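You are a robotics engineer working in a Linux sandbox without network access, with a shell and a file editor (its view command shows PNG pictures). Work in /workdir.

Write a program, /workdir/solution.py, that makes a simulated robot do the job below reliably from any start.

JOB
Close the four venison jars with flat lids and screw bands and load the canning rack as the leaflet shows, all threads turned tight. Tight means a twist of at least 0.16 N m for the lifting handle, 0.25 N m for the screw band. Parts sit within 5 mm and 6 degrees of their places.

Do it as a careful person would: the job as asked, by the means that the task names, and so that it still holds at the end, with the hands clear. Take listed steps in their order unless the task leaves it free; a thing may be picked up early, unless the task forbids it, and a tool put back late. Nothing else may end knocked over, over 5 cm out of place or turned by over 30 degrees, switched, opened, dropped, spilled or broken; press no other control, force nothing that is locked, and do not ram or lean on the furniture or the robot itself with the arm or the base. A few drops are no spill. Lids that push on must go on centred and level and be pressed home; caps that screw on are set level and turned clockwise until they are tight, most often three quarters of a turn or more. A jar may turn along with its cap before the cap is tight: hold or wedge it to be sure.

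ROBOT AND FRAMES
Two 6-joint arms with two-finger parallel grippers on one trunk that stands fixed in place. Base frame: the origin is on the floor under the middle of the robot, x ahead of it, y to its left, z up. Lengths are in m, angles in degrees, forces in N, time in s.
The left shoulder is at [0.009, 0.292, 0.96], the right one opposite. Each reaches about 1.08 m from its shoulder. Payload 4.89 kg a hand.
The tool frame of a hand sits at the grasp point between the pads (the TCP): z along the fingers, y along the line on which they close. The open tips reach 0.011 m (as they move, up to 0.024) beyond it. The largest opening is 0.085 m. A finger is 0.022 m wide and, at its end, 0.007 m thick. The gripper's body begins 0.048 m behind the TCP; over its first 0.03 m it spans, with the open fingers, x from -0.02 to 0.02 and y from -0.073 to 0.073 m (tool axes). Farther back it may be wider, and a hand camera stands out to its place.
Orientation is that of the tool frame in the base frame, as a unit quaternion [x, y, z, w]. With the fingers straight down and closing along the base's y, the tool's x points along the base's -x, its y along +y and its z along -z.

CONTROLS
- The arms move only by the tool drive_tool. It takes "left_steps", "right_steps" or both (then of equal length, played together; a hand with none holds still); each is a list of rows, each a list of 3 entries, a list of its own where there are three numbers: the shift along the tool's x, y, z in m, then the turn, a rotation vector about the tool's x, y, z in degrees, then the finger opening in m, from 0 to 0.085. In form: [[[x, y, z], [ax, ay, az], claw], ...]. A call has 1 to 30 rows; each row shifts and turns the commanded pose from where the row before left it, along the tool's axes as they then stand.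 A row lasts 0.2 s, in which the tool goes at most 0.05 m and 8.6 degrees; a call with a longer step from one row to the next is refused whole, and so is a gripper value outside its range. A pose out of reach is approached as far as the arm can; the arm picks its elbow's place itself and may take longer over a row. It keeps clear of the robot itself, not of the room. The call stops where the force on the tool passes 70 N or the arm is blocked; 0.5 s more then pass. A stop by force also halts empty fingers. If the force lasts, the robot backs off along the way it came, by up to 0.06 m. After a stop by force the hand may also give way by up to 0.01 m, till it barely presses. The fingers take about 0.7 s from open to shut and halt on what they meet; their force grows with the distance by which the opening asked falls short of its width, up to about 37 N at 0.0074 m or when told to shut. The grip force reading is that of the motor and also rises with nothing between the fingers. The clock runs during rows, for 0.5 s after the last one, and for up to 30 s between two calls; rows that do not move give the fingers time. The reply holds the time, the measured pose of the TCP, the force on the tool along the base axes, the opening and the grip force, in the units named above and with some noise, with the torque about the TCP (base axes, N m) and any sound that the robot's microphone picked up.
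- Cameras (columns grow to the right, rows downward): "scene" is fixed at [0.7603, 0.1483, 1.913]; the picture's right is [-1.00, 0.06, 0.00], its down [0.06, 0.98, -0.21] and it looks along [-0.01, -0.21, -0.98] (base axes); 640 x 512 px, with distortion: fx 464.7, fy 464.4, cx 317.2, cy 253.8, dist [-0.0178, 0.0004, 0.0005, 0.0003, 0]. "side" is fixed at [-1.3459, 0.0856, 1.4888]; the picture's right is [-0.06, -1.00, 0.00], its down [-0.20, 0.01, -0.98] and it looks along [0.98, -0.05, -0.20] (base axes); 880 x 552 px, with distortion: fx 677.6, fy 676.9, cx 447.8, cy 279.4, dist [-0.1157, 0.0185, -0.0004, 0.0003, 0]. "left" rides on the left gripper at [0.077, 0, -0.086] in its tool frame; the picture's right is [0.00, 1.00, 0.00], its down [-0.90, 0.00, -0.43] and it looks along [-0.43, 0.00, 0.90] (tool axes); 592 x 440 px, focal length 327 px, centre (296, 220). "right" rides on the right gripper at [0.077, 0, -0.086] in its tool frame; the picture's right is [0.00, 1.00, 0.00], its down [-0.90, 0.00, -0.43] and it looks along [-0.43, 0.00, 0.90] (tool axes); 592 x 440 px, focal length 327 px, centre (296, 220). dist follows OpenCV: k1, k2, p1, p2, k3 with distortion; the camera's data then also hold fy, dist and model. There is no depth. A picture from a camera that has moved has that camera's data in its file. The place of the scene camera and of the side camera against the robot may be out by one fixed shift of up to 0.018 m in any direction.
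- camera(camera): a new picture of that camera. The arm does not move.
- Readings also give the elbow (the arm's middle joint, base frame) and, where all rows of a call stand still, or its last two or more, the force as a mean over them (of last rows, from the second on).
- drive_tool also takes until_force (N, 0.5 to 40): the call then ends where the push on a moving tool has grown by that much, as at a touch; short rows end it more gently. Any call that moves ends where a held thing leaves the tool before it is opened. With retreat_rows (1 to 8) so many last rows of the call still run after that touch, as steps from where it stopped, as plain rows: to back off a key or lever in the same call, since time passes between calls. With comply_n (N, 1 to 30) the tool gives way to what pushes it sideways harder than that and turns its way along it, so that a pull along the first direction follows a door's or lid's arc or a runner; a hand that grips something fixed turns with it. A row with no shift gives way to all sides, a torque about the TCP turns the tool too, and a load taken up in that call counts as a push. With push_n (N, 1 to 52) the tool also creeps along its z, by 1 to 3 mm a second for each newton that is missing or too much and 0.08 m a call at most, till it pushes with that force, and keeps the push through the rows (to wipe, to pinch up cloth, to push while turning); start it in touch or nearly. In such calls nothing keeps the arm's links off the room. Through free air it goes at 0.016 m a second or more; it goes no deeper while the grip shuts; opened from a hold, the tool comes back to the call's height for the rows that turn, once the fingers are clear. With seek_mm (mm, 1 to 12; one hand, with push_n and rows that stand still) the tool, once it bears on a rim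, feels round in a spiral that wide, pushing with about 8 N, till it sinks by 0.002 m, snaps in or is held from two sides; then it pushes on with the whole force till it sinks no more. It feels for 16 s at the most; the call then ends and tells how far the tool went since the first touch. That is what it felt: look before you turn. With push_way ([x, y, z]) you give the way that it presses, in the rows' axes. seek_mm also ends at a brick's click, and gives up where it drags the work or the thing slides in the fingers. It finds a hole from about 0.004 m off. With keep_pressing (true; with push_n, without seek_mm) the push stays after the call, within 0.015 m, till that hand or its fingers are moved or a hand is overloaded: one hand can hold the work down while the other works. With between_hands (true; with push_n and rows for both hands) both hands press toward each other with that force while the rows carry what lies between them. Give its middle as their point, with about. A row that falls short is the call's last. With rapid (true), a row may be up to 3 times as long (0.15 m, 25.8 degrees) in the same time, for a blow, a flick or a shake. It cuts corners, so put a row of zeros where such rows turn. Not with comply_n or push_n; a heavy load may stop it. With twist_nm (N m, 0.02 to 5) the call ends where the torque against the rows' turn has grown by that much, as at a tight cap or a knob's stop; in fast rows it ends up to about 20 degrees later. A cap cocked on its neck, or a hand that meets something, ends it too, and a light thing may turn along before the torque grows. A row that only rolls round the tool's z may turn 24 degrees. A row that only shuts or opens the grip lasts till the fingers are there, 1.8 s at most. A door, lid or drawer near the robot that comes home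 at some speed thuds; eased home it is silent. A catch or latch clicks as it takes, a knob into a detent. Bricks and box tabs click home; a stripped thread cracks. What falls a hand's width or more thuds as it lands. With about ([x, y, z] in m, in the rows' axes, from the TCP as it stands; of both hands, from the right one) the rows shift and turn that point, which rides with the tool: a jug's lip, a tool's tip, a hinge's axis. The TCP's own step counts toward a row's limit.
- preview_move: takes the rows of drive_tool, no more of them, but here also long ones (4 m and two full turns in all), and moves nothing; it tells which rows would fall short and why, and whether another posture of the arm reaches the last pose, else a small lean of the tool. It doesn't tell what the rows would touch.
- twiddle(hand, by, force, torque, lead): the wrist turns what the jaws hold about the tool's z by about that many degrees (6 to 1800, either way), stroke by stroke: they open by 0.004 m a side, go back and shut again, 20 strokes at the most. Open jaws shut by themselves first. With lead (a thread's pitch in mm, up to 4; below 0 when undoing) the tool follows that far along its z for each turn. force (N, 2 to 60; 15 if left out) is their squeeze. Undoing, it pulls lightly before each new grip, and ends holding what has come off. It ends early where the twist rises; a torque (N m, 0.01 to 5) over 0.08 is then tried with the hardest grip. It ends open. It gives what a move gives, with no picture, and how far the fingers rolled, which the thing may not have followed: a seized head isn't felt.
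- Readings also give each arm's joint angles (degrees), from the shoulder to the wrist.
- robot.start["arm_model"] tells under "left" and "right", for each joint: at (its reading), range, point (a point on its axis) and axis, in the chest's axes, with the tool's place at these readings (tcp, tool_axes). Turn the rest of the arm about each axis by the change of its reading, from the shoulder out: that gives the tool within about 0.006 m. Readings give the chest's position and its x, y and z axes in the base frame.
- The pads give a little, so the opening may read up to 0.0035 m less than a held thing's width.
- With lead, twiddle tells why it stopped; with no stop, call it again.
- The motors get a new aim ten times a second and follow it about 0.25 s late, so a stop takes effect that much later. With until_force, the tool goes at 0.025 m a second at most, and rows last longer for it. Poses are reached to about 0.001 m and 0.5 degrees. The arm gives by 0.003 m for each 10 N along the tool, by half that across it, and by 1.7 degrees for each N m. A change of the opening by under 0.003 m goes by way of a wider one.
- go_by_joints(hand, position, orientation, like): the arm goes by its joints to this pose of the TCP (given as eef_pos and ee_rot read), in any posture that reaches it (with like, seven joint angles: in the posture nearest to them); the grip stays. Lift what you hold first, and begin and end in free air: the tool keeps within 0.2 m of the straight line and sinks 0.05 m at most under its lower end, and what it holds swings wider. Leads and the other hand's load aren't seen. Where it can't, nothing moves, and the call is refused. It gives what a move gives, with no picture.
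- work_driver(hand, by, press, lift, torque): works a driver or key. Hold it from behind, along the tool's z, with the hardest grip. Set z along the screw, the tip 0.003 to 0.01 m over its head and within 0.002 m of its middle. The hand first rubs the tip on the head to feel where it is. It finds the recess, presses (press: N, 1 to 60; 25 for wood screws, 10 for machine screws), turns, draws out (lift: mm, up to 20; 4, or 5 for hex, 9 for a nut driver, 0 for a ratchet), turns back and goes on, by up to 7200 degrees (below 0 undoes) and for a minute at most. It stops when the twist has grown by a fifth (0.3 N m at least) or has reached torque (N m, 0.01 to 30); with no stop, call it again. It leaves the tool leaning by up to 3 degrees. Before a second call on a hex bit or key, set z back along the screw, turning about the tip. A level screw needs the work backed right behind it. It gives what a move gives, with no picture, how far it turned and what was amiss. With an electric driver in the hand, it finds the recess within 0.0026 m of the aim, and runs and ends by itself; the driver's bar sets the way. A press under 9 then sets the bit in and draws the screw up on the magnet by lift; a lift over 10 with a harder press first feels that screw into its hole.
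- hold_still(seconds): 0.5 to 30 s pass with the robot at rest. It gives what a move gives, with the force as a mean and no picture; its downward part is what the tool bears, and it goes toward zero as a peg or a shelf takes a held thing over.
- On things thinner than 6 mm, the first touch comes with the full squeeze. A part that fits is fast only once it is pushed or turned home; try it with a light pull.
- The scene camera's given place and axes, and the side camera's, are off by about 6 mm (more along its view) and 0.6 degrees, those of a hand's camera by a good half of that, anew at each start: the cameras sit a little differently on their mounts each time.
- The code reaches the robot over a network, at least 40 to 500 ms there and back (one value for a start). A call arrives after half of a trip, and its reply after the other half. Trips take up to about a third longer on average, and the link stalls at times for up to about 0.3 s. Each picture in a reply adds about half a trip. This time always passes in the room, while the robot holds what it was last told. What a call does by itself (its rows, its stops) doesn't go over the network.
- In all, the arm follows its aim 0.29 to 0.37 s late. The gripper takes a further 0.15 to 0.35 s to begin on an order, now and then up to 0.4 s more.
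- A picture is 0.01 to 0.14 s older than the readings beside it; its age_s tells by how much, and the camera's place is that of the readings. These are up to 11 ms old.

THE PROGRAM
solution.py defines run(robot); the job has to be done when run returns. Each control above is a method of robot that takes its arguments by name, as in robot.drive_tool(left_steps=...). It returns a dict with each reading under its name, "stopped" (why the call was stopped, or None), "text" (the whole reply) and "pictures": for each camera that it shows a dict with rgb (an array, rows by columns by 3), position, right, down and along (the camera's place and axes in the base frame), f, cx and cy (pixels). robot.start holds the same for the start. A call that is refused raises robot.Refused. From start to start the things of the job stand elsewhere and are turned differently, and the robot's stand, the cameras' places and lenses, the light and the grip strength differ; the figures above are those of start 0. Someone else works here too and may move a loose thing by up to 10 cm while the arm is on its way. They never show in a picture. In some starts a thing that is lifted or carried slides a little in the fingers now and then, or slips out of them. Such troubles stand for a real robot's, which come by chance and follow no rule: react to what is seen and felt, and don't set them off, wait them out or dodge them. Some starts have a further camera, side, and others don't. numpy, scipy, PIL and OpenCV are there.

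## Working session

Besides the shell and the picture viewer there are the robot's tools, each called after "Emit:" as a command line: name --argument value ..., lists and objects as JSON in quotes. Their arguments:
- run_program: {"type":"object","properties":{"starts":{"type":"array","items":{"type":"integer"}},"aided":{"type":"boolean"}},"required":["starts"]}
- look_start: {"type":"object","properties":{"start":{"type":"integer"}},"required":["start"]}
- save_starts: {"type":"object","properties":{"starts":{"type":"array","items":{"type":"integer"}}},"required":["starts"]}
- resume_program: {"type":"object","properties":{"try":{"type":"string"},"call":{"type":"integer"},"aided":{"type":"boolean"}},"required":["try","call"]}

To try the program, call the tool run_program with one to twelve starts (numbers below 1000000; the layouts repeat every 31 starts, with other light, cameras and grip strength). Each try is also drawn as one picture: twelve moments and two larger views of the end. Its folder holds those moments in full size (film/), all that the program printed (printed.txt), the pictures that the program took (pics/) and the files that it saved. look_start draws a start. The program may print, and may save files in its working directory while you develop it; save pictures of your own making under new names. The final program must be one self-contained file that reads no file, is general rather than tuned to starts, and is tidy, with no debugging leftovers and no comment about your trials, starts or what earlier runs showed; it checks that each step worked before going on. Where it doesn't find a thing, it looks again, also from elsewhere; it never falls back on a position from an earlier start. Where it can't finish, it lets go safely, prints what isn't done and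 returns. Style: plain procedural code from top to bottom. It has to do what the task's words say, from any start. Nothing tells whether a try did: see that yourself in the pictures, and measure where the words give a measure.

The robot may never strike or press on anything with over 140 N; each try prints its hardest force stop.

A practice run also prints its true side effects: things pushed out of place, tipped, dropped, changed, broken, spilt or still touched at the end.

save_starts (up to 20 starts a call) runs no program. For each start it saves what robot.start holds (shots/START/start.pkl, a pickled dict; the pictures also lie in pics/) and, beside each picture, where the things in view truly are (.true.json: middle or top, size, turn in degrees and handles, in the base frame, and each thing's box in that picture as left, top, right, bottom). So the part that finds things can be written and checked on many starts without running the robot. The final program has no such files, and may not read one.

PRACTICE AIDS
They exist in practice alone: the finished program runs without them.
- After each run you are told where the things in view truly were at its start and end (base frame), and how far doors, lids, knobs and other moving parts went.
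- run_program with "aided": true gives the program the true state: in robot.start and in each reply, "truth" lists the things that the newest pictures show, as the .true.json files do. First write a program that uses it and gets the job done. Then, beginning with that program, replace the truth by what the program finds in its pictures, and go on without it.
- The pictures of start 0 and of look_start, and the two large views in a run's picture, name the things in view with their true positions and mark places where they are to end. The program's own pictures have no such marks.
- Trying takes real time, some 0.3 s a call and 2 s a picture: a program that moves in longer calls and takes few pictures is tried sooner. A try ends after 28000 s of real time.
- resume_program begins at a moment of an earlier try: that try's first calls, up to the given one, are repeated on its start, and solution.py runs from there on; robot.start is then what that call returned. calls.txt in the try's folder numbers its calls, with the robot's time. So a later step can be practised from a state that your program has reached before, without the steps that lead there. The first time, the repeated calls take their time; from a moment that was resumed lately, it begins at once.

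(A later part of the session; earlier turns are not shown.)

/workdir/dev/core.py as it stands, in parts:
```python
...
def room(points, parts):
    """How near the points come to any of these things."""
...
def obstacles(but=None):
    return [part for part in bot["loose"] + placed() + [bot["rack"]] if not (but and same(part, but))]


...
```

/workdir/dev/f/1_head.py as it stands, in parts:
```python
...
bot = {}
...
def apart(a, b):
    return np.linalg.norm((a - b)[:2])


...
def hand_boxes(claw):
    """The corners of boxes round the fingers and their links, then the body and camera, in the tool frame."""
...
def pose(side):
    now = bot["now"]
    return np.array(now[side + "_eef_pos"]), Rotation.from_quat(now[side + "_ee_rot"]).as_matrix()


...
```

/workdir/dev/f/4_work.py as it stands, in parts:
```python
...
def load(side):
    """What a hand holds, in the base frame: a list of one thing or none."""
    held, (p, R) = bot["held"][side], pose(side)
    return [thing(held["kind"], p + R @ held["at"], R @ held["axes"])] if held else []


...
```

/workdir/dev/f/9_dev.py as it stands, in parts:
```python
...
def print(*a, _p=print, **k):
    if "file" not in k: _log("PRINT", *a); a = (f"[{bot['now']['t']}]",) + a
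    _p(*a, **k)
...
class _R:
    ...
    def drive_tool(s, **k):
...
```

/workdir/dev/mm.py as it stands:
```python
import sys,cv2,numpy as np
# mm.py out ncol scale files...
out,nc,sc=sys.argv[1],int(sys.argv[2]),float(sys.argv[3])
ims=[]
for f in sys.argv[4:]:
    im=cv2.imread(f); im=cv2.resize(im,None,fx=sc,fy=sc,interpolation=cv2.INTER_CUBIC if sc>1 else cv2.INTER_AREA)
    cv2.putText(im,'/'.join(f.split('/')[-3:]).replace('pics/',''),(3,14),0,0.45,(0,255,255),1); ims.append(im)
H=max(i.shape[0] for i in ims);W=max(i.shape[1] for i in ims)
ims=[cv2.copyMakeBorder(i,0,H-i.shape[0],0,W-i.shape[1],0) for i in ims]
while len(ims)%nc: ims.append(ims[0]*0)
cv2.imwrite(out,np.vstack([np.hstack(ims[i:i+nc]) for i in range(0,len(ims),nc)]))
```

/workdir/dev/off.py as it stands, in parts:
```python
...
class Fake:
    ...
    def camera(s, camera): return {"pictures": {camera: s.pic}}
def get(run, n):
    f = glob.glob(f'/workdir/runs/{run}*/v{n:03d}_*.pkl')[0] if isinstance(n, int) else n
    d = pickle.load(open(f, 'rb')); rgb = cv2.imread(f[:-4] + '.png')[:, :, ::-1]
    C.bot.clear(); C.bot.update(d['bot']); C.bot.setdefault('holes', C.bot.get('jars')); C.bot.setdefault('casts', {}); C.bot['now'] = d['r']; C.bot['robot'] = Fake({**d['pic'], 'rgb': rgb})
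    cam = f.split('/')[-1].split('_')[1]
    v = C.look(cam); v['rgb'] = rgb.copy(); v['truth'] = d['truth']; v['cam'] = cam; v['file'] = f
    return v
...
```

```bash
cd /workdir; awk '/STEP.*screwing a band/{f=1} f' runs/029_start37/log.txt | awk -F'[][ ]' '$2<1270' | cut -c1-200 | sed 's/ttilt/tt/; s/az -180 tilt 0.0//' | head -150
```

```text
[686.5 1533] STEP #297 screwing a band on 0 [2, 2, 2, 2] loose bababababoha
[686.5 1533]   grasp band -0.0038 gap 0.217 lean 26 to -89
[694.6 1540] look v070_right_pick
[694.6 1541]   again band -> band [ 0.8106 -0.0684  0.9207]  e 0.61 c 1.00 err [ 0.6  0.6 -1.3] tt 0 moved [0.5 1.4 0.8]
[707.2]   #307 touch<pick right {'until_force': 6} [0.8104, -0.0676, 0.9385] F [1.0, 0.1, -0.6] M [0.0, -0.04, -0.01] w 0.0768 
[708.3 1553] look v071_right_pick
[708.3 1554]   again band -> band [ 0.8106 -0.0681  0.9216]  e 0.63 c 1.00 err [ 0.6  0.9 -0.4] tt 0 moved [0.  0.3 0.9]
[711.1 1556]   grip 0.0 0.0614 28.6
[720.7 1574] look v072_right_cover
[720.7 1575]   load band [0.6832 0.0294 1.056 ] az -21 tilt 2.4 e 0.00 c 0.00 err [ 0.2  0.4 -0. ] tt 1 tool [-6.5 -0.2 13.1]
[720.7 1576]   again lid -> lid [0.7436 0.0269 1.0136]  e 0.73 c 1.00 err [-0.4 -0.1  0.6] tt 5 moved [0.2 2.4 2. ]
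[728.0 1586] look v073_right_insert
[728.0 1588]   load band [0.7436 0.0267 1.0435] az -164 tilt 1.1 e 0.00 c 0.00 err [-0.4  0.7  0.5] tt 2 tool [-6.6 -0.2 13.2]
[735.7]   #327 touch<insert right {'until_force': 3} [0.7442, 0.0265, 1.0351] F [-0.3, -0.7, 0.4] M [0.01, 0.0, 0.01] w 0.0608 row 6 (right hand): the force on the tool changed by as muc
[736.9 1603] look v074_right_insert
[736.9 1606]   load band [0.7434 0.027  1.0274] az 18 tilt 0.4 e 0.00 c 0.00 err [-0.6  0.   0.4] tt 1 tool [-6.6 -0.1 13.2]
[742.0]   #331 touch<insert right {'until_force': 3} [0.7453, 0.0264, 1.0351] F [-0.9, 0.3, 0.9] M [0.0, 0.0, -0.01] w 0.0608 row 6 (right hand): the force on the tool changed by as muc
[743.1 1615] look v075_right_insert
[743.1 1618]   load band [0.7446 0.0265 1.0274] az 9 tilt 0.6 e 0.00 c 0.00 err [-0.4  0.5  0.4] tt 1 tool [-6.6 -0.1 13.1]
[748.6]   #336 touch<insert right {'until_force': 3} [0.7449, 0.0273, 1.0354] F [-0.3, -0.3, 0.1] M [-0.05, 0.0, -0.02] w 0.0608 row 6 (right hand): the force on the tool changed by as muc
[749.8 1627] look v076_right_insert
[749.8 1628]   load band [0.7437 0.0282 1.0277] az -170 tilt 0.3 e 0.00 c 0.00 err [-0.3  0.2 -0.3] tt 1 tool [-6.5 -0.2 13.1]
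[757.6]   #343 touch<insert right {'until_force': 3} [0.7436, 0.0276, 1.0349] F [-0.1, -0.1, 1.0] M [-0.01, -0.02, -0.01] w 0.0608 row 7 (right hand): the force on the tool changed by as muc
[758.7 1641] look v077_right_insert
[758.7 1643]   load band [0.743  0.0279 1.0276] az -61 tilt 0.3 e 0.00 c 0.00 err [ 0.  -0.1  0.6] tt 1 tool [-6.5 -0.2 13.1]
[766.9]   #350 touch<insert right {'until_force': 3} [0.7432, 0.0272, 1.035] F [0.1, -0.4, 1.1] M [-0.02, -0.02, 0.02] w 0.0608 row 6 (right hand): the force on the tool changed by as muc
[768.0 1656] look v078_right_insert
[768.0 1657]   load band [0.7412 0.0267 1.0276] az -40 tilt 0.3 e 0.00 c 0.00 err [0.2 0.7 0.6] tt 1 tool [-6.5 -0.1 13. ]
[773.5]   #355 touch<insert right {'until_force': 3} [0.7435, 0.0254, 1.0353] F [0.5, 0.8, 0.6] M [0.0, -0.01, -0.01] w 0.0608 row 6 (right hand): the force on the tool changed by as muc
[774.7 1668] look v079_right_insert
[774.7 1670]   load band [0.7425 0.0257 1.0276] az 138 tilt 0.3 e 0.00 c 0.00 err [-0.5 -0.3  0.6] tt 1 tool [-6.5 -0.2 13.1]
[782.4]   #362 touch<insert right {'until_force': 3} [0.7453, 0.0257, 1.0348] F [-0.4, 0.7, 1.0] M [0.01, 0.0, -0.04] w 0.0608 row 6 (right hand): the force on the tool changed by as muc
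[783.6 1684] look v080_right_insert
[783.6 1686]   load band [0.7446 0.026  1.0273] az -43 tilt 0.1 e 0.00 c 0.00 err [-0.4  0.   0.3] tt 1 tool [-6.5 -0.1 13.2]
[789.0]   #367 touch<insert right {'until_force': 3} [0.747, 0.0264, 1.0346] F [0.4, 1.1, 0.2] M [-0.01, -0.02, -0.03] w 0.0608 row 6 (right hand): the force on the tool changed by as muc
[790.1 1698] look v081_right_insert
[790.1 1699]   load band [0.7459 0.0267 1.0274] az 20 tilt 0.5 e 0.00 c 0.00 err [-0.1  0.7  0.4] tt 1 tool [-6.4 -0.1 13.1]
[794.3]   #371 touch<insert right {'until_force': 3} [0.7472, 0.0279, 1.0367] F [-0.2, 0.1, 1.0] M [-0.02, -0.05, -0.05] w 0.0608 row 6 (right hand): the force on the tool changed by as muc
[795.5 1709] look v082_right_insert
[795.5 1710]   load band [0.7456 0.0279 1.0268] az -74 tilt 0.6 e 0.00 c 0.00 err [-0.4 -0.1 -0.2] tt 1 tool [-6.5 -0.1 13. ]
[802.9]   #378 touch<insert right {'until_force': 3} [0.7462, 0.0283, 1.037] F [-0.5, 0.0, 0.6] M [-0.06, -0.01, -0.01] w 0.0608 row 5 (right hand): the force on the tool changed by as muc
[804.0 1725] look v083_right_insert
[804.0 1726]   load band [0.7456 0.0285 1.0268] az -149 tilt 0.9 e 0.00 c 0.00 err [-0.4  0.5 -0.2] tt 2 tool [-6.6 -0.2 13.2]
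[811.5]   #385 touch<insert right {'until_force': 3} [0.744, 0.0287, 1.0367] F [-0.1, 0.7, 1.0] M [-0.02, -0.02, 0.0] w 0.0608 row 6 (right hand): the force on the tool changed by as muc
[812.7 1742] look v084_right_insert
[812.7 1743]   load band [0.7433 0.0292 1.0277] az 42 tilt 0.4 e 0.00 c 0.00 err [ 0.3  0.2 -0.3] tt 1 tool [-6.5 -0.1 13.1]
[817.8]   #390 touch<insert right {'until_force': 3} [0.7433, 0.0284, 1.0369] F [0.2, -0.1, 0.7] M [0.01, -0.01, -0.02] w 0.0608 row 5 (right hand): the force on the tool changed by as muc
[818.9 1754] look v085_right_insert
[818.9 1755]   load band [0.7418 0.0294 1.0273] az 141 tilt 0.2 e 0.00 c 0.00 err [-0.2  0.4  0.3] tt 1 tool [-6.5 -0.1 13.1]
[824.1]   #395 touch<insert right {'until_force': 3} [0.7424, 0.0276, 1.037] F [0.0, 0.2, 0.2] M [-0.02, -0.04, 0.01] w 0.0608 row 5 (right hand): the force on the tool changed by as muc
[825.2 1766] look v086_right_insert
[825.2 1767]   load band [0.7417 0.0279 1.0283] az 74 tilt 0.2 e 0.00 c 0.00 err [-0.3 -0.1  0.3] tt 1 tool [-6.4 -0.1 12.9]
[832.5]   #402 touch<insert right {'until_force': 3} [0.7419, 0.0261, 1.0365] F [0.4, -1.1, 0.6] M [0.02, -0.08, 0.01] w 0.0608 row 5 (right hand): the force on the tool changed by as muc
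[833.6 1780] look v087_right_insert
[833.6 1781]   load band [0.7412 0.0265 1.0279] az -35 tilt 0.7 e 0.00 c 0.00 err [ 0.2  0.5 -0.1] tt 0 tool [-6.4 -0.2 13.1]
[838.8]   #407 touch<insert right {'until_force': 3} [0.7423, 0.0254, 1.0364] F [-0.1, 0.0, 0.3] M [-0.02, -0.04, 0.02] w 0.0608 row 6 (right hand): the force on the tool changed by as muc
[840.0 1791] look v088_right_insert
[840.0 1792]   load band [0.7413 0.0256 1.0276] az 26 tilt 0.3 e 0.00 c 0.00 err [-0.7  0.6  0.6] tt 1 tool [-6.5 -0.2 13.2]
[846.4]   #413 touch<insert right {'until_force': 3} [0.7435, 0.025, 1.0366] F [-0.2, 1.0, 0.7] M [-0.03, -0.03, 0.0] w 0.0608 row 5 (right hand): the force on the tool changed by as muc
[847.6 1804] look v089_right_insert
[847.6 1805]   load band [0.7427 0.025  1.0268] az 46 tilt 0.4 e 0.00 c 0.00 err [-0.3 -0.  -0.2] tt 1 tool [-6.4 -0.1 13.1]
[852.2]   #417 touch<insert right {'until_force': 3} [0.7447, 0.0245, 1.0363] F [-0.3, 0.7, 0.6] M [-0.03, -0.01, 0.0] w 0.0608 row 6 (right hand): the force on the tool changed by as muc
[853.3 1814] look v090_right_insert
[853.3 1815]   load band [0.7438 0.0245 1.0277] az 19 tilt 0.6 e 0.00 c 0.00 err [-0.2  0.5  0.7] tt 1 tool [-6.4 -0.1 13.1]
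[857.6]   #421 touch<insert right {'until_force': 3} [0.7458, 0.0247, 1.0367] F [-1.3, -0.4, 0.1] M [-0.03, -0.02, 0.01] w 0.0608 row 5 (right hand): the force on the tool changed by as muc
[858.8 1823] look v091_right_insert
[858.8 1825]   load band [0.7446 0.0251 1.0275] az 179 tilt 0.3 e 0.00 c 0.00 err [-0.4  0.1  0.5] tt 2 tool [-6.4 -0.2 13. ]
[864.0]   #426 touch<insert right {'until_force': 3} [0.7473, 0.0254, 1.0367] F [0.5, 0.7, 0.8] M [0.01, 0.04, -0.01] w 0.0608 row 5 (right hand): the force on the tool changed by as muc
[865.2 1834] PRINT While screwing a band on: the band does not go into its place.
[876.4]   #430 touch<put_down right {'until_force': 4} [0.7957, -0.0488, 0.9602] F [0.3, -0.5, 0.1] M [0.0, -0.02, 0.03] w 0.0608 
[877.8]   #431 touch<put_down right {'until_force': 4} [0.7957, -0.0488, 0.954] F [0.0, -1.1, 1.7] M [0.14, -0.01, 0.01] w 0.0608 row 4 (right hand): the force on the tool changed by as muc
[887.6 1862] look v092_right_survey
[889.4 1864] look v093_right_survey
[889.4 1884]   scan lid [0.7447 0.0216 1.0125] az 142 tilt 0.7 e 0.76 c 1.00 err [-0.3  0.6  1.5] tt 0
[889.4 1884]   scan lid [ 0.6802 -0.041   1.0127] az 176 tilt 1.5 e 0.70 c 1.00 err [0.2 1.  1.7] tt 0
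[889.4 1887]   scan band [ 0.7379 -0.1578  0.9226] az 70 tilt 1.7 e 0.70 c 1.00 err [-0.1  0.2  0.6] tt 0
[889.4 1887]   scan band [ 0.7946 -0.0476  0.922 ] az 168 tilt 1.5 e 0.68 c 0.94 err [-0.4  0.4  0. ] tt 0
[889.4 1887]   scan band [ 0.8064 -0.2414  0.9222] az 127 tilt 0.9 e 0.69 c 1.00 err [-0.6  0.6  0.2] tt 0
[889.4 1887]   scan band [ 0.8824 -0.3125  0.923 ] az 121 tilt 1.4 e 0.68 c 1.00 err [-1.6  0.5  1. ] tt 0
[889.4 1894] STEP #440 screwing a band on 0 [2, 2, 2, 2] loose bababababoha
[889.4 1894]   grasp band -0.0062 gap 0.093 lean 26 to 138
[928.0 1919] look v094_right_pick
[928.0 1920]   again band -> band [ 0.795  -0.0479  0.9217]  e 0.65 c 1.00 err [-0.   0.1 -0.3] tt 0 moved [ 0.4 -0.4 -0.3]
[939.7]   #450 touch<pick right {'until_force': 6} [0.7961, -0.0485, 0.9393] F [0.8, -0.1, 0.4] M [-0.01, 0.02, 0.02] w 0.0759 
[944.3 1931] look v095_right_pick
[944.3 1932]   again band -> band [ 0.7948 -0.0483  0.9216]  e 0.64 c 1.00 err [-0.2 -0.3 -0.4] tt 0 moved [-0.2 -0.3 -0.1]
[947.1 1934]   grip 0.0 0.0615 28.6
[961.0 1949] look v096_right_cover
[961.0 1951]   load band [0.6833 0.032  1.055 ] az 6 tilt 0.9 e 0.00 c 0.00 err [-0.7  0.   0. ] tt 0 tool [-6.7 -0.2 15.7]
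[961.0 1951]   again lid -> lid [0.7388 0.0296 1.0129]  e 0.71 c 1.00 err [-0.2  0.6 -0.1] tt 6 moved [-4.8  2.7  1.2]
[968.0 1958] look v097_right_insert
[968.0 1960]   load band [0.7391 0.029  1.0439] az -130 tilt 0.4 e 0.00 c 0.00 err [-0.9  0.  -0.1] tt 1 tool [-6.8 -0.2 15.8]
[975.6]   #474 touch<insert right {'until_force': 3} [0.7379, 0.0287, 1.0368] F [0.3, -0.2, -0.1] M [-0.02, 0.0, -0.01] w 0.0615 row 7 (right hand): the force on the tool changed by as muc
[976.8 1970] look v098_right_insert
[976.8 1971]   load band [0.739  0.0291 1.0284] az -1 tilt 1.4 e 0.00 c 0.00 err [-0.   0.1  0.4] tt 1 tool [-6.7 -0.2 15.6]
[981.1]   #478 touch<insert right {'until_force': 3} [0.739, 0.0293, 1.0369] F [-0.7, -0.1, 1.0] M [0.01, -0.02, 0.0] w 0.0615 row 7 (right hand): the force on the tool changed by as muc
[982.2 1978] look v099_right_insert
[982.2 1979]   load band [0.7395 0.0292 1.0275] az -2 tilt 1.0 e 0.00 c 0.00 err [-0.5  0.2  0.5] tt 0 tool [-6.5 -0.1 15.5]
[988.8]   #484 touch<insert right {'until_force': 3} [0.7397, 0.0294, 1.0372] F [-0.2, -0.2, 0.8] M [-0.01, -0.01, 0.03] w 0.0615 row 7 (right hand): the force on the tool changed by as muc
[990.0 1988] look v100_right_insert
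[990.0 1989]   load band [0.7398 0.0296 1.0274] az 5 tilt 1.1 e 0.00 c 0.00 err [-0.2  0.6  0.4] tt 0 tool [-6.5 -0.2 15.5]
[997.6]   #491 touch<insert right {'until_force': 3} [0.7394, 0.0304, 1.037] F [1.0, 0.2, 0.4] M [-0.03, -0.01, -0.02] w 0.0615 row 7 (right hand): the force on the tool changed by as muc
[998.8 1998] look v101_right_insert
[998.8 1999]   load band [0.7391 0.0304 1.028 ] az -4 tilt 0.7 e 0.00 c 0.00 err [ 0.1  0.4 -0. ] tt 0 tool [-6.6 -0.2 15.6]
[1004.0]   #496 touch<insert right {'until_force': 3} [0.7377, 0.0294, 1.0372] F [-0.9, -0.8, 1.3] M [-0.05, 0.04, 0.01] w 0.0615 row 6 (right hand): the force on the tool changed by as muc
[1005.2 2006] look v102_right_insert
[1005.2 2007]   load band [0.7371 0.0296 1.027 ] az 12 tilt 0.6 e 0.00 c 0.00 err [ 0.1  0.6 -0. ] tt 0 tool [-6.7 -0.1 15.7]
[1013.3]   #503 touch<insert right {'until_force': 3} [0.7386, 0.0288, 1.0371] F [0.2, -0.2, 0.1] M [-0.03, 0.0, 0.0] w 0.0615 row 7 (right hand): the force on the tool changed by as muc
[1014.4 2016] look v103_right_insert
[1014.4 2018]   load band [0.738  0.0289 1.0275] az 35 tilt 0.5 e 0.00 c 0.00 err [-0.  -0.1  0.5] tt 0 tool [-6.6 -0.2 15.7]
[1019.5]   #507 touch<insert right {'until_force': 3} [0.74, 0.0287, 1.0366] F [0.1, 0.2, 0.2] M [0.0, 0.0, 0.0] w 0.0615 row 7 (right hand): the force on the tool changed by as muc
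[1020.6 2024] look v104_right_insert
[1020.6 2025]   load band [0.7393 0.0287 1.0281] az 1 tilt 1.4 e 0.00 c 0.00 err [-0.7  0.7  0.1] tt 1 tool [-6.5 -0.2 15.5]
[1024.9]   #511 touch<insert right {'until_force': 3} [0.742, 0.0296, 1.0367] F [0.0, 0.3, 1.8] M [-0.03, 0.0, 0.02] w 0.0615 row 6 (right hand): the force on the tool changed by as muc
[1026.1 2031] look v105_right_insert
[1026.1 2033]   load band [0.7412 0.0288 1.0276] az -28 tilt 0.6 e 0.00 c 0.00 err [ 0.2 -0.2  0.6] tt 0 tool [-6.5 -0.2 15.5]
[1034.3]   #518 touch<insert right {'until_force': 3} [0.7426, 0.0306, 1.0368] F [-0.2, 0.3, 0.3] M [0.02, 0.0, 0.0] w 0.0615 row 7 (right hand): the force on the tool changed by as muc
[1035.5 2042] look v106_right_insert
[1035.5 2043]   load band [0.7412 0.0308 1.0271] az 16 tilt 0.5 e 0.00 c 0.00 err [ 0.2 -0.2  0.1] tt 0 tool [-6.6 -0.2 15.5]
[1044.0]   #525 touch<insert right {'until_force': 3} [0.7419, 0.0314, 1.0367] F [0.7, 0.2, 1.1] M [0.03, -0.06, 0.03] w 0.0615 row 7 (right hand): the force on the tool changed by as muc
[1045.2 2052] look v107_right_insert
[1045.2 2053]   load band [0.7403 0.0315 1.0271] az -12 tilt 0.7 e 0.00 c 0.00 err [-0.7  0.5  0.1] tt 0 tool [-6.7 -0.2 15.6]
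[1050.8]   #530 touch<insert right {'until_force': 3} [0.7411, 0.0319, 1.0365] F [-0.1, 0.3, 1.7] M [0.0, -0.01, 0.03] w 0.0615 row 7 (right hand): the force on the tool changed by as muc
[1051.9 2059] look v108_right_insert
[1051.9 2060]   load band [0.7391 0.0318 1.0272] az 15 tilt 0.3 e 0.00 c 0.00 err [ 0.1 -0.2  0.2] tt 0 tool [-6.7 -0.2 15.6]
[1059.8]   #537 touch<insert right {'until_force': 3} [0.7403, 0.0314, 1.0367] F [-0.5, 0.3, 0.8] M [-0.04, -0.03, 0.02] w 0.0615 row 7 (right hand): the force on the tool changed by as muc
[1061.0 2069] look v109_right_insert
[1061.0 2070]   load band [0.7379 0.0314 1.0281] az 46 tilt 0.3 e 0.00 c 0.00 err [-0.1  0.4  0.1] tt 0 tool [-6.6 -0.2 15.4]
[1065.3]   #541 touch<insert right {'until_force': 3} [0.7387, 0.0308, 1.0367] F [0.2, 0.1, 0.1] M [-0.02, -0.01, -0.02] w 0.0615 row 7 (right hand): the force on the tool changed by as muc
[1066.5 2077] look v110_right_insert
[1066.5 2078]   load band [0.7369 0.0309 1.0273] az 12 tilt 0.7 e 0.00 c 0.00 err [-0.1 -0.1  0.3] tt 0 tool [-6.6 -0.1 15.4]
[1071.9]   #546 touch<insert right {'until_force': 3} [0.7384, 0.0295, 1.0363] F [0.1, -0.2, 0.6] M [-0.04, 0.0, 0.04] w 0.0615 row 6 (right hand): the force on the tool changed by as muc
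[1073.1 2084] look v111_right_insert
[1073.1 2085]   load band [0.7365 0.0294 1.0278] az -12 tilt 1.7 e 0.00 c 0.00 err [-0.5  0.4  0.8] tt 1 tool [-6.6 -0.2 15.3]
[1077.3]   #550 touch<insert right {'until_force': 3} [0.7392, 0.0286, 1.0365] F [-0.4, 0.9, 0.4] M [-0.02, 0.0, -0.01] w 0.0615 row 6 (right hand): the force on the tool changed by as muc
[1078.5 2090] look v112_right_insert
[1078.5 2091]   load band [0.7368 0.0285 1.0281] az 7 tilt 1.4 e 0.00 c 0.00 err [-0.2  0.5  0.1] tt 1 tool [-6.5 -0.2 15.2]
[1086.3]   #557 touch<insert right {'until_force': 3} [0.7398, 0.0271, 1.0363] F [-0.7, 0.3, -0.1] M [0.01, 0.01, 0.0] w 0.0615 row 6 (right hand): the force on the tool changed by as muc
[1087.5 2099] look v113_right_insert
[1087.5 2101]   load band [0.7369 0.0273 1.0284] az -4 tilt 2.4 e 0.00 c 0.00 err [-0.1  0.3  0.4] tt 2 tool [-6.3 -0.2 15. ]
[1096.2]   #564 touch<insert right {'until_force': 3} [0.7423, 0.0268, 1.0316] F [0.3, 0.5, 0.4] M [-0.03, 0.0, -0.04] w 0.0612 row 9 (right hand): the force on the tool changed by as muc
[1098.9 2109] look v114_right_cover
[1098.9 2110]   again band -> band [0.7395 0.0261 1.0132]  e 0.49 c 1.00 err [-1.5  0.1 -2.8] tt 8 moved [ 0.7 -3.5 -0.5]
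[1098.9 2110] PRINT While screwing a band on: the band is not centred on its jar.
[1112.9 2115] look v115_left_survey
[1114.7 2117] look v116_left_survey
[1114.7 2129]   scan lid [0.6765 0.0867 1.0117] az 113 tilt 1.7 e 0.68 c 1.00 err [0.5 0.7 0.7] tt 0
[1114.7 2129]   scan lid [ 0.6801 -0.0414  1.0115] az -113 tilt 0.9 e 0.69 c 1.00 err [0.1 0.6 0.5] tt 0
[1114.7 2129]   scan lid [0.6131 0.0204 1.0116] az 136 tilt 0.7 e 0.70 c 1.00 err [0.1 0.4 0.6] tt 0
[1114.7 2130]   scan band [ 0.7382 -0.1593  0.9198] az 132 tilt 1.1 e 0.66 c 1.00 err [ 0.2 -1.3 -2.2] tt 0
```

```bash
cd /workdir; awk '/STEP.*laying a lid 0/{f=1} /STEP.*laying a lid 1/{exit} f' runs/029_start37/log.txt | cut -c1-200 | sed 's/ttilt/tt/; s/az -180 tilt 0.0//'; awk -F'[][ ]' '$2>1114 && $2<1300' runs/029_start37/log.txt | grep -v "scan\|look v" | cut -c1-180 | sed 's/ttilt/tt/; s/az -180 tilt 0.0//' | head -40; echo; grep -h "again lid" runs/02[689]*/log.txt | awk '$9>1.0 || $10>1.0' | grep -o "ttilt [0-9]*" | sort | uniq -c; python dev/mm.py dev/a.png 2 1.0 runs/029_start37/v05[0-3]*.png
```

```text
[489.2 1282] STEP #181 laying a lid 0 [1, 1, 1, 1] loose bababababohalililili
[489.2 1282]   grasp lid -0.0002 gap 0.152 lean 25 to -20
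[503.8 1293] look v050_right_pick
[503.8 1294]   again lid -> lid [ 0.8904 -0.1402  0.9338]  e 0.77 c 1.00 err [-0.6 -0.2  1.8] tt 0 moved [-0.1 -0.1  0.5]
[510.7]   #188 touch<pick right {'until_force': 6} [0.8885, -0.1404, 0.9505] F [-0.2, 0.2, 0.9] M [-0.02, 0.03, -0.01] w 0.0681 
[515.2 1305] look v051_right_pick
[515.2 1305]   again lid -> lid [ 0.8908 -0.1401  0.9338]  e 0.76 c 1.00 err [-0.2 -0.1  1.8] tt 0 moved [ 0.4  0.  -0. ]
[517.8 1308]   grip 0.0 0.0544 28.5
[526.1 1318] look v052_right_cover
[526.1 1322]   load lid [0.6834 0.0294 1.0549] az 33 tilt 1.1 e 0.00 c 0.00 err [0.4 0.4 0.9] tt 2 tool [-5.3 -0.2 15. ]
[526.1 1323]   again jar -> jar [0.7434 0.0245 0.9666]  e 0.52 c 0.98 err [0.4 0.5 0.6] tt 0 moved [-0.6  0.5  0.4]
[534.5 1334] look v053_right_insert
[534.5 1335]   load lid [0.7432 0.0239 1.0374] az 36 tilt 0.3 e 0.00 c 0.00 err [ 0.2 -0.1  1.4] tt 1 tool [-5.3 -0.2 15. ]
[543.0]   #210 touch<insert right {'until_force': 3} [0.7413, 0.0249, 1.0287] F [-0.2, -0.5, -0.6] M [-0.03, 0.03, 0.03] w 0.0537 row 10 (right hand): the force on the tool changed by as mu
[545.7 1349] look v054_right_cover
[545.7 1351]   again lid -> lid [0.7425 0.0243 1.0128]  e 0.79 c 1.00 err [-0.5  0.3  1.8] tt 0 moved [-0.9 -0.2  1.2]
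[1114.7 2137] STEP #575 screwing a band on 0 [2, 2, 2, 2] loose bababababoha
[1114.7 2137]   grasp band -0.0006 gap 0.354 lean 33 to -15
[1144.5 2149]   again band -> band [0.7408 0.0265 1.0145] az 8 tilt 7.9 e 0.65 c 0.77 err [-0.2  0.5 -1.5] tt 8 moved [ 0.1  0.1 -1.1]
[1151.7]   #581 touch<pick right {'until_force': 6} [0.7376, 0.0257, 1.0317] F [0.2, -0.5, -0.1] M [0.0, -0.01, -0.02] w 0.0764 
[1156.3 2156]   again band -> band [0.7406 0.0266 1.0156] az 8 tilt 7.9 e 0.60 c 0.86 err [-0.4  0.6 -0.4] tt 8 moved [-0.2  0.   1.1]
[1158.9 2157]   grip 0.0 0.062 29.3
[1164.4 2164]   load band [0.6793 0.0346 1.0554] az -171 tilt 1.3 e 0.00 c 0.00 err [-0.7  0.6  0.4] tt 2 tool [-5.  -0.2 14.1]
[1164.4 2164]   again lid -> lid [0.74   0.0272 1.0128]  e 0.73 c 1.00 err [-0.   0.2 -0.2] tt 5 moved [ 1.2 -2.4  1.2]
[1171.8 2172]   load band [0.7407 0.0268 1.0433] az -84 tilt 0.4 e 0.00 c 0.00 err [-0.3 -0.2  0.3] tt 1 tool [-5.  -0.1 14.2]
[1179.5]   #601 touch<insert right {'until_force': 3} [0.7383, 0.0264, 1.0301] F [-0.2, -0.1, 1.0] M [0.02, 0.0, -0.02] w 0.062 row 9 (right hand): the force on the tool changed by
[1182.4 2182]   again band -> band [0.7449 0.0266 1.0125]  e 0.64 c 0.84 err [-0.1  0.6 -1.5] tt 0 moved [ 4.9 -0.6 -1.2]
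[1182.4 2182] PRINT While screwing a band on: the band is not centred on its jar.
[1198.9 2214] STEP #612 screwing a band on 0 [2, 2, 2, 2] loose bababababoha
[1198.9 2214]   grasp band -0.0002 gap 0.324 lean 26 to -6
[1226.5 2224]   again band -> band [0.7449 0.0266 1.0121]  e 0.63 c 0.86 err [-0.1  0.6 -1.9] tt 0 moved [-0.8  0.2 -1.2]
[1233.5]   #618 touch<pick right {'until_force': 6} [0.7441, 0.0264, 1.0305] F [-0.5, 0.3, 0.1] M [0.0, 0.02, -0.03] w 0.076 
[1238.0 2231]   again band -> band [0.7447 0.0266 1.0136]  e 0.58 c 0.87 err [-0.3  0.6 -0.4] tt 0 moved [-0.2  0.   1.5]
[1240.7 2233]   grip 0.0 0.0617 28.9
[1245.9 2239]   load band [0.6812 0.0327 1.055 ] az -15 tilt 1.6 e 0.00 c 0.00 err [ 0.2  0.7 -0. ] tt 0 tool [-5.9 -0.2 13.6]
[1245.9 2239]   again lid -> lid [0.7455 0.0267 1.0129]  e 0.78 c 1.00 err [-0.5  0.7  1.9] tt 0 moved [ 5.6 -0.4  1.2]
[1253.1 2246]   load band [0.7447 0.027  1.0429] az 173 tilt 2.0 e 0.00 c 0.00 err [-0.3 -0.  -0.1] tt 2 tool [-6.4 -0.2 14. ]
[1259.1]   #637 touch<insert right {'until_force': 3} [0.7446, 0.0264, 1.029] F [0.0, -0.2, 1.7] M [-0.05, -0.03, 0.02] w 0.0617 row 9 (right hand): the force on the tool changed b
[1262.2 2253]   again band -> band [0.7449 0.0265 1.0126]  e 0.63 c 0.86 err [-0.1  0.5 -1.4] tt 0 moved [-0.7 -0.3 -1. ]
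[1275.2]   #648 touch<screw_band right {'until_force': 4} [0.7451, 0.0259, 1.0434] F [-0.3, -1.0, 1.1] M [-0.01, 0.01, -0.03] w 0.0433 row 9 (right hand): the force on the tool cha
[1282.0]   #649 roll<screw_band right {'push_n': 18, 'twist_nm': 0.25} [0.7452, 0.0263, 1.039] F [0.0, -0.9, 17.6] M [-0.02, 0.01, 0.08] w 0.0454 
[1283.0]   #650 move<rise right {} [0.7461, 0.0263, 1.0439] F [0.2, -0.1, -0.7] M [0.01, 0.08, 0.02] w 0.0437 row 3 (right hand): the held thing left the tool; the comma

    294 ttilt 0
      2 ttilt 5
      1 ttilt 6
```

View /workdir/dev/a.png

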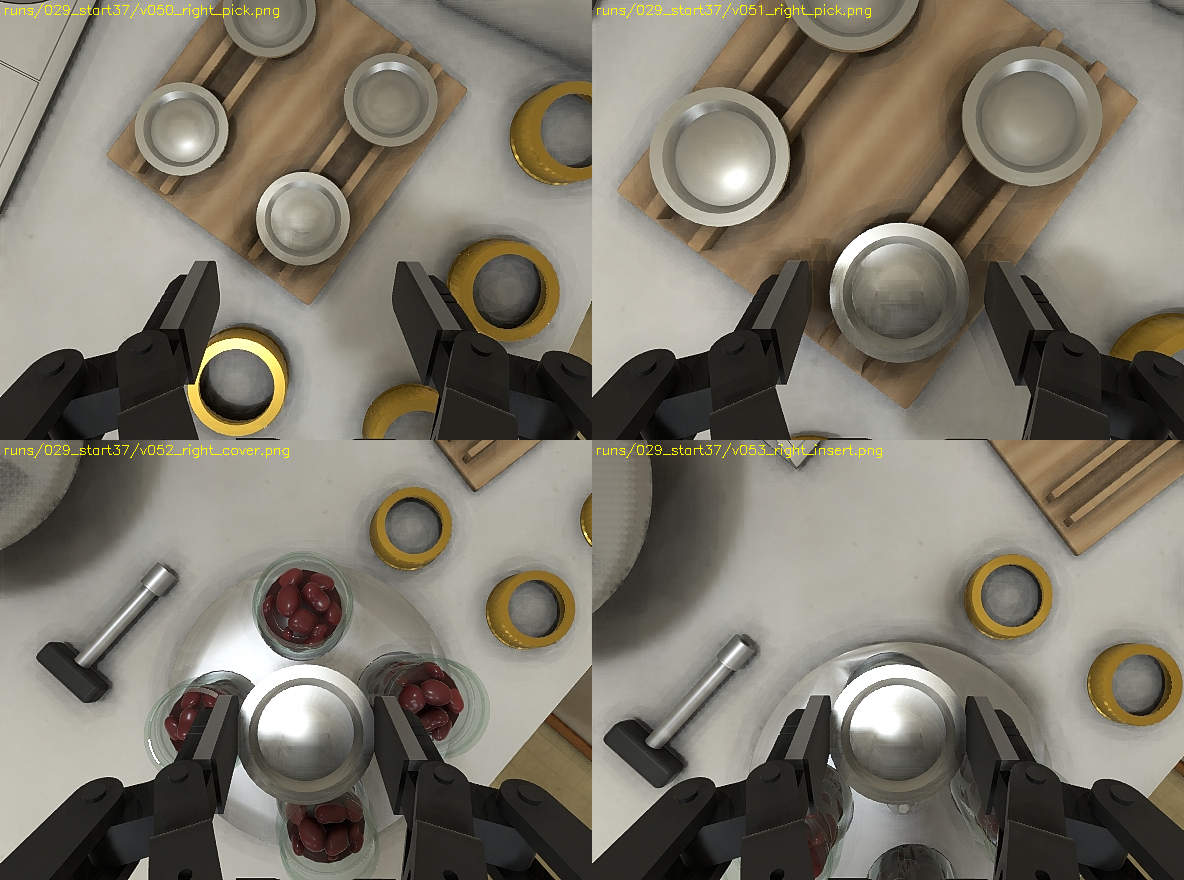

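```bash
cd /workdir; export PYTHONPATH=$PYTHONPATH:/workdir/dev; cat > dev/g/tr.py <<'E'
import sys,glob,pickle,numpy as np
run,a,b=sys.argv[1],int(sys.argv[2]),int(sys.argv[3]); at=np.array(eval(sys.argv[4]))
for n in range(a,b+1):
    f=glob.glob(f'/workdir/runs/{run}/v{n:03d}_*.pkl')[0]; d=pickle.load(open(f,'rb'))
    print(f.split('/')[-1][:-4],d['r']['t'],[(t['name'].split()[-1],t['centre'],t['tilt']) for t in d['truth'] if np.linalg.norm((np.array(t['centre'])[:2]-at))<0.02])
E
python dev/g/tr.py 029_start37 52 94 "[0.744,0.025]" | cut -c1-200;  awk '/STEP.*laying a lid 1/{f=1} /STEP.*screwing/{exit} f' runs/029_start37/log.txt | grep "touch<insert\|again.*1.01\|SOUND\|STEP"| cut -c1-170
```

```text
v052_right_cover 526.1 [('jar', [0.743, 0.024, 0.966], 0)]
v053_right_insert 534.5 [('jar', [0.743, 0.024, 0.966], 0), ('lid', [0.743, 0.024, 1.036], 1)]
v054_right_cover 545.7 [('jar', [0.743, 0.024, 0.966], 0), ('lid', [0.743, 0.024, 1.011], 0)]
v055_right_pick 552.8 [('jar', [0.743, 0.024, 0.966], 0), ('lid', [0.743, 0.024, 1.011], 0)]
v056_right_pick 564.2 [('jar', [0.743, 0.024, 0.966], 0), ('lid', [0.743, 0.024, 1.011], 0)]
v057_right_cover 575.4 [('jar', [0.743, 0.024, 0.966], 0), ('lid', [0.743, 0.024, 1.011], 0)]
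v058_right_insert 582.9 [('jar', [0.743, 0.024, 0.966], 0), ('lid', [0.743, 0.024, 1.011], 0)]
v059_right_cover 591.4 [('jar', [0.743, 0.024, 0.966], 0), ('lid', [0.743, 0.024, 1.011], 0)]
v060_right_pick 598.8 [('jar', [0.743, 0.024, 0.966], 0), ('lid', [0.743, 0.024, 1.011], 0)]
v061_right_pick 607.9 [('jar', [0.743, 0.024, 0.966], 0), ('lid', [0.743, 0.024, 1.011], 0)]
v062_right_cover 620.0 [('jar', [0.743, 0.024, 0.966], 0), ('lid', [0.743, 0.024, 1.011], 0)]
v063_right_insert 628.3 [('jar', [0.743, 0.024, 0.966], 0), ('lid', [0.743, 0.024, 1.011], 0)]
v064_right_cover 637.6 [('jar', [0.743, 0.024, 0.966], 0), ('lid', [0.743, 0.024, 1.011], 0)]
v065_right_pick 645.8 [('jar', [0.743, 0.024, 0.966], 0), ('lid', [0.743, 0.024, 1.011], 0)]
v066_right_pick 657.0 [('jar', [0.743, 0.024, 0.966], 0), ('lid', [0.743, 0.024, 1.011], 0)]
v067_right_cover 669.2 [('jar', [0.743, 0.024, 0.966], 0), ('lid', [0.743, 0.024, 1.011], 0)]
v068_right_insert 676.9 [('jar', [0.743, 0.024, 0.966], 0), ('lid', [0.743, 0.024, 1.011], 0)]
v069_right_cover 686.5 [('jar', [0.743, 0.024, 0.966], 0), ('lid', [0.743, 0.024, 1.011], 0)]
v070_right_pick 694.6 [('jar', [0.743, 0.024, 0.966], 0), ('lid', [0.743, 0.024, 1.011], 0)]
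v071_right_pick 708.3 [('jar', [0.743, 0.024, 0.966], 0), ('lid', [0.743, 0.024, 1.011], 0)]
v072_right_cover 720.7 [('jar', [0.745, 0.022, 0.966], 0), ('lid', [0.744, 0.027, 1.013], 5)]
v073_right_insert 728.0 [('jar', [0.745, 0.022, 0.966], 0), ('lid', [0.744, 0.027, 1.013], 5), ('band', [0.744, 0.026, 1.043], 2)]
v074_right_insert 736.9 [('jar', [0.745, 0.022, 0.966], 0), ('lid', [0.744, 0.027, 1.013], 5), ('band', [0.744, 0.027, 1.027], 1)]
v075_right_insert 743.1 [('jar', [0.745, 0.022, 0.966], 0), ('lid', [0.744, 0.027, 1.013], 5), ('band', [0.745, 0.026, 1.027], 1)]
v076_right_insert 749.8 [('jar', [0.745, 0.022, 0.966], 0), ('lid', [0.744, 0.027, 1.013], 5), ('band', [0.744, 0.028, 1.028], 1)]
v077_right_insert 758.7 [('jar', [0.745, 0.022, 0.966], 0), ('lid', [0.744, 0.027, 1.013], 5), ('band', [0.743, 0.028, 1.027], 1)]
v078_right_insert 768.0 [('jar', [0.745, 0.022, 0.966], 0), ('lid', [0.743, 0.026, 1.013], 4), ('band', [0.741, 0.026, 1.027], 1)]
v079_right_insert 774.7 [('jar', [0.745, 0.022, 0.966], 0), ('lid', [0.743, 0.026, 1.013], 4), ('band', [0.743, 0.026, 1.027], 1)]
v080_right_insert 783.6 [('jar', [0.745, 0.022, 0.966], 0), ('lid', [0.744, 0.026, 1.013], 4), ('band', [0.745, 0.026, 1.027], 1)]
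v081_right_insert 790.1 [('jar', [0.745, 0.022, 0.966], 0), ('lid', [0.745, 0.022, 1.011], 0), ('band', [0.746, 0.026, 1.027], 1)]
v082_right_insert 795.5 [('jar', [0.745, 0.022, 0.966], 0), ('lid', [0.745, 0.022, 1.011], 0), ('band', [0.746, 0.028, 1.027], 1)]
v083_right_insert 804.0 [('jar', [0.745, 0.022, 0.966], 0), ('lid', [0.745, 0.022, 1.011], 0), ('band', [0.746, 0.028, 1.027], 2)]
v084_right_insert 812.7 [('jar', [0.745, 0.022, 0.966], 0), ('lid', [0.745, 0.022, 1.011], 0), ('band', [0.743, 0.029, 1.028], 1)]
v085_right_insert 818.9 [('jar', [0.745, 0.022, 0.966], 0), ('lid', [0.745, 0.022, 1.011], 0), ('band', [0.742, 0.029, 1.027], 1)]
v086_right_insert 825.2 [('jar', [0.745, 0.022, 0.966], 0), ('lid', [0.745, 0.022, 1.011], 0), ('band', [0.742, 0.028, 1.028], 1)]
v087_right_insert 833.6 [('jar', [0.745, 0.022, 0.966], 0), ('lid', [0.745, 0.022, 1.011], 0), ('band', [0.741, 0.026, 1.028], 0)]
v088_right_insert 840.0 [('jar', [0.745, 0.022, 0.966], 0), ('lid', [0.745, 0.022, 1.011], 0), ('band', [0.742, 0.025, 1.027], 1)]
v089_right_insert 847.6 [('jar', [0.745, 0.022, 0.966], 0), ('lid', [0.745, 0.022, 1.011], 0), ('band', [0.743, 0.025, 1.027], 1)]
v090_right_insert 853.3 [('jar', [0.745, 0.022, 0.966], 0), ('lid', [0.745, 0.022, 1.011], 0), ('band', [0.744, 0.024, 1.027], 1)]
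v091_right_insert 858.8 [('jar', [0.745, 0.022, 0.966], 0), ('lid', [0.745, 0.021, 1.011], 0), ('band', [0.745, 0.025, 1.027], 2)]
v092_right_survey 887.6 [('jar', [0.745, 0.022, 0.966], 0), ('lid', [0.745, 0.021, 1.011], 0)]
v093_right_survey 889.4 [('jar', [0.745, 0.022, 0.966], 0), ('lid', [0.745, 0.021, 1.011], 0)]
v094_right_pick 928.0 [('jar', [0.745, 0.022, 0.966], 0), ('lid', [0.745, 0.021, 1.011], 0)]
[545.7 1351] STEP #213 laying a lid 1 [2, 1, 1, 1] loose bababababohalilili
[588.7]   #238 touch<insert right {'until_force': 3} [0.6781, -0.0414, 1.0301] F [0.7, 0.5, 0.6] M [-0.03, 0.03, 0.01] w 0.0543 row 12 (right hand): the force on the tool
[591.4 1411]   again lid -> lid [ 0.68   -0.0413  1.0131] az -180 tilt 0.0 e 0.77 c 1.00 err [-0.   0.7  2.1] ttilt 0 moved [-0.3  0.5  1.4]
[591.4 1411] STEP #241 laying a lid 2 [2, 2, 1, 1] loose bababababohalili
[634.9]   #265 touch<insert right {'until_force': 3} [0.6752, 0.0867, 1.0311] F [0.1, -0.6, 0.8] M [-0.02, -0.02, -0.01] w 0.0542 row 11 (right hand): the force on the to
[637.6 1471]   again lid -> lid [0.6764 0.0866 1.013 ] az -180 tilt 0.0 e 0.79 c 1.00 err [0.4 0.6 2. ] ttilt 0 moved [-1.1 -0.5  1.3]
[637.6 1471] STEP #268 laying a lid 3 [2, 2, 2, 1] loose bababababohali
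[645.8 1478]   again lid -> lid [ 1.0113 -0.1643  0.9337] az -180 tilt 0.0 e 0.78 c 1.00 err [-0.7  0.7  1.7] ttilt 0 moved [-0.1 -0.2  1.2]
[657.0 1489]   again lid -> lid [ 1.0109 -0.1643  0.934 ] az -180 tilt 0.0 e 0.76 c 1.00 err [-1.1  0.7  2. ] ttilt 0 moved [-0.4  0.   0.2]
[683.6]   #294 touch<insert right {'until_force': 3} [0.6075, 0.0208, 1.0298] F [0.2, -0.9, 0.7] M [0.02, -0.02, -0.02] w 0.0535 row 10 (right hand): the force on the too
[686.5 1533]   again lid -> lid [0.6127 0.0203 1.0128] az -180 tilt 0.0 e 0.79 c 1.00 err [-0.3  0.3  1.8] ttilt 0 moved [-0.3 -0.8  1.1]
```

```bash
cd /workdir; export PYTHONPATH=$PYTHONPATH:/workdir/dev; sed -n '303,320p' runs/029_start37/calls.txt | cut -c1-220; cat > dev/g/t6.py <<'E'
from off import *
v=get('029_start37',71); p,R=C.pose('right'); print(p,R, C.bot['claw'])
obs=[o for o in C.obstacles() if C.apart(o['at'],np.array([0.743,0.024,0]))<0.02]
print([(o['kind'],o['at']) for o in obs])
for claw in (0.076,0.061):
  for name,q in (('grasp',p),('up',p+.012*C.UP),('back2',p+.012*C.UP-.02*R[:,2]),('back5',p+.012*C.UP-.05*R[:,2])):
    c=C.hand_boxes(claw); out=[]
    for b in c:
        w=np.random.default_rng(0).dirichlet(np.ones(8)*.1,3000)
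        out.append(round(C.room(q+(w@b)@R.T,obs)*1000))
    print(claw,name,out)
v=get('029_start37',72); print(C.pose('right'))
E
python dev/g/t6.py; grep -h "grasp band\|grasp lid\|grasp jar" runs/02[89]*/log.txt | awk '{print $4,$5}' | sort -k2,2n | head -30 | tr '\n' ';'; python dev/mm.py dev/a.png 2 1.0 runs/029_start37/v07[0-2]*.png
```

```text
303 700.3 s drive_tool
304 701.6 s drive_tool
305 702.8 s drive_tool
306 704.0 s drive_tool
307 707.2 s drive_tool
308 708.3 s drive_tool
309 708.4 s camera
310 711.1 s drive_tool
311 712.2 s drive_tool
312 713.5 s drive_tool
313 714.4 s drive_tool
314 715.4 s drive_tool
315 719.3 s drive_tool
316 720.7 s drive_tool
317 720.8 s camera
318 723.8 s drive_tool
319 724.9 s drive_tool
320 726.1 s drive_tool
[ 0.8104 -0.0675  0.9376] [[ 0.0107 -0.9999  0.0039]
 [-0.9045 -0.0113 -0.4264]
 [ 0.4264  0.0011 -0.9045]] {'left': 0.085, 'right': 0.076}
[('jar', array([0.7434, 0.0245, 0.9661])), ('lid', array([0.7434, 0.0245, 1.0116]))]
0.076 grasp [45, 96, 39, 94, 15, 79, 4, 43, 5, 36, 19, 36]
0.076 up [45, 96, 39, 94, 15, 79, 8, 43, 11, 37, 19, 36]
0.076 back2 [37, 92, 31, 90, 8, 75, 9, 40, 29, 37, 19, 36]
0.076 back5 [25, 86, 18, 84, 8, 72, 16, 40, 56, 56, 33, 37]
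0.061 grasp [49, 91, 43, 89, 15, 72, 4, 43, 5, 36, 19, 36]
0.061 up [49, 91, 43, 89, 15, 72, 8, 43, 11, 37, 19, 36]
0.061 back2 [41, 86, 35, 84, 8, 68, 9, 40, 29, 37, 19, 36]
0.061 back5 [30, 80, 23, 78, 8, 65, 16, 40, 56, 56, 33, 37]
(array([0.6835, 0.0292, 1.0706]), array([[ 0.9036, -0.0702,  0.4226],
       [-0.0624, -0.9975, -0.0323],
       [ 0.4238,  0.0028, -0.9057]]))
band -0.0062;band -0.005;band -0.0044;band -0.0044;band -0.0038;band -0.0029;band -0.0028;band -0.002;band -0.002;band -0.002;band -0.002;band -0.0019;band -0.0019;band -0.0016;jar -0.0016;lid -0.0013;lid -0.0011;lid -0.0011;lid -0.0011;lid -0.0011;lid -0.001;lid -0.001;lid -0.0009;lid -0.0009;lid -0.0009;lid -0.0009;band -0.0008;band -0.0008;band -0.0008;band -0.0008;
```

View /workdir/dev/a.png

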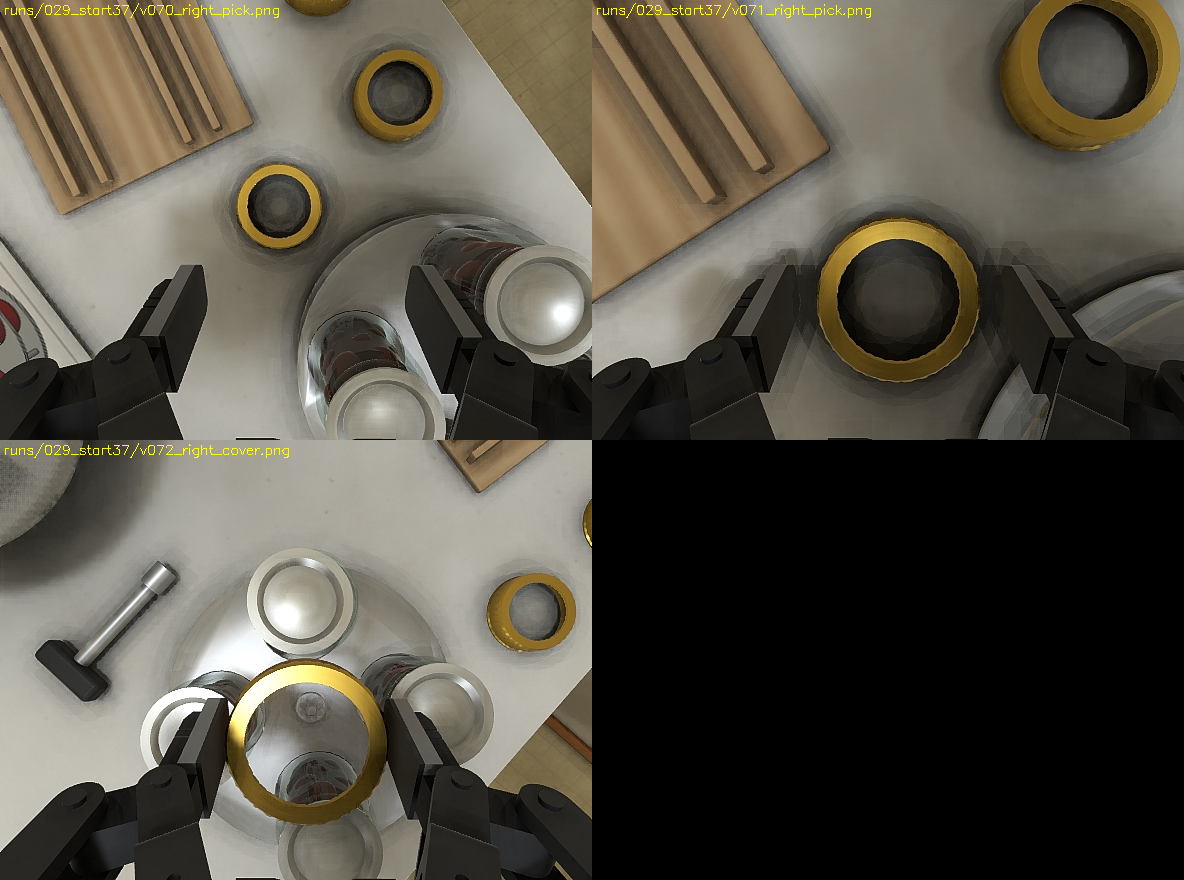

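```bash
cd /workdir; cat > solution.py <<'E'
import numpy as np
from scipy.spatial.transform import Rotation
def run(robot):
    def rep(tag):
        r = robot.camera(camera="scene")
        print(tag, [(t["name"].split()[-1], t["centre"], t["tilt"]) for t in r["truth"] if np.linalg.norm(np.array(t["centre"])[:2]-[0.743,0.024])<0.02])
    def go(v, n, tag):
        R = Rotation.from_quat(st["right_ee_rot"]).as_matrix()
        r = robot.drive_tool(right_steps=[[list(map(float, np.array(v) @ R / n)), [0,0,0], 0.0]]*n + [[[0,0,0],[0,0,0],0.0]])
        print("  ", r["right_eef_pos"], r["right_wrist_force"], r["right_grip_width"]); rep(tag)
    st = robot.hold_still(seconds=0.5)
    R = Rotation.from_quat(st["right_ee_rot"]).as_matrix()
    rep("start")
    robot.drive_tool(right_steps=[[[0,0,0],[0,0,0],0.0]]); rep("shut")
    go([0,0,0.012],1,"up")
    for k in range(5): go(-0.01*R[:,2],1,f"back{k+1}")
    for k in range(4): go([0,0,0.02],1,f"rise{k+1}")
E
```

```text
(no output)
```

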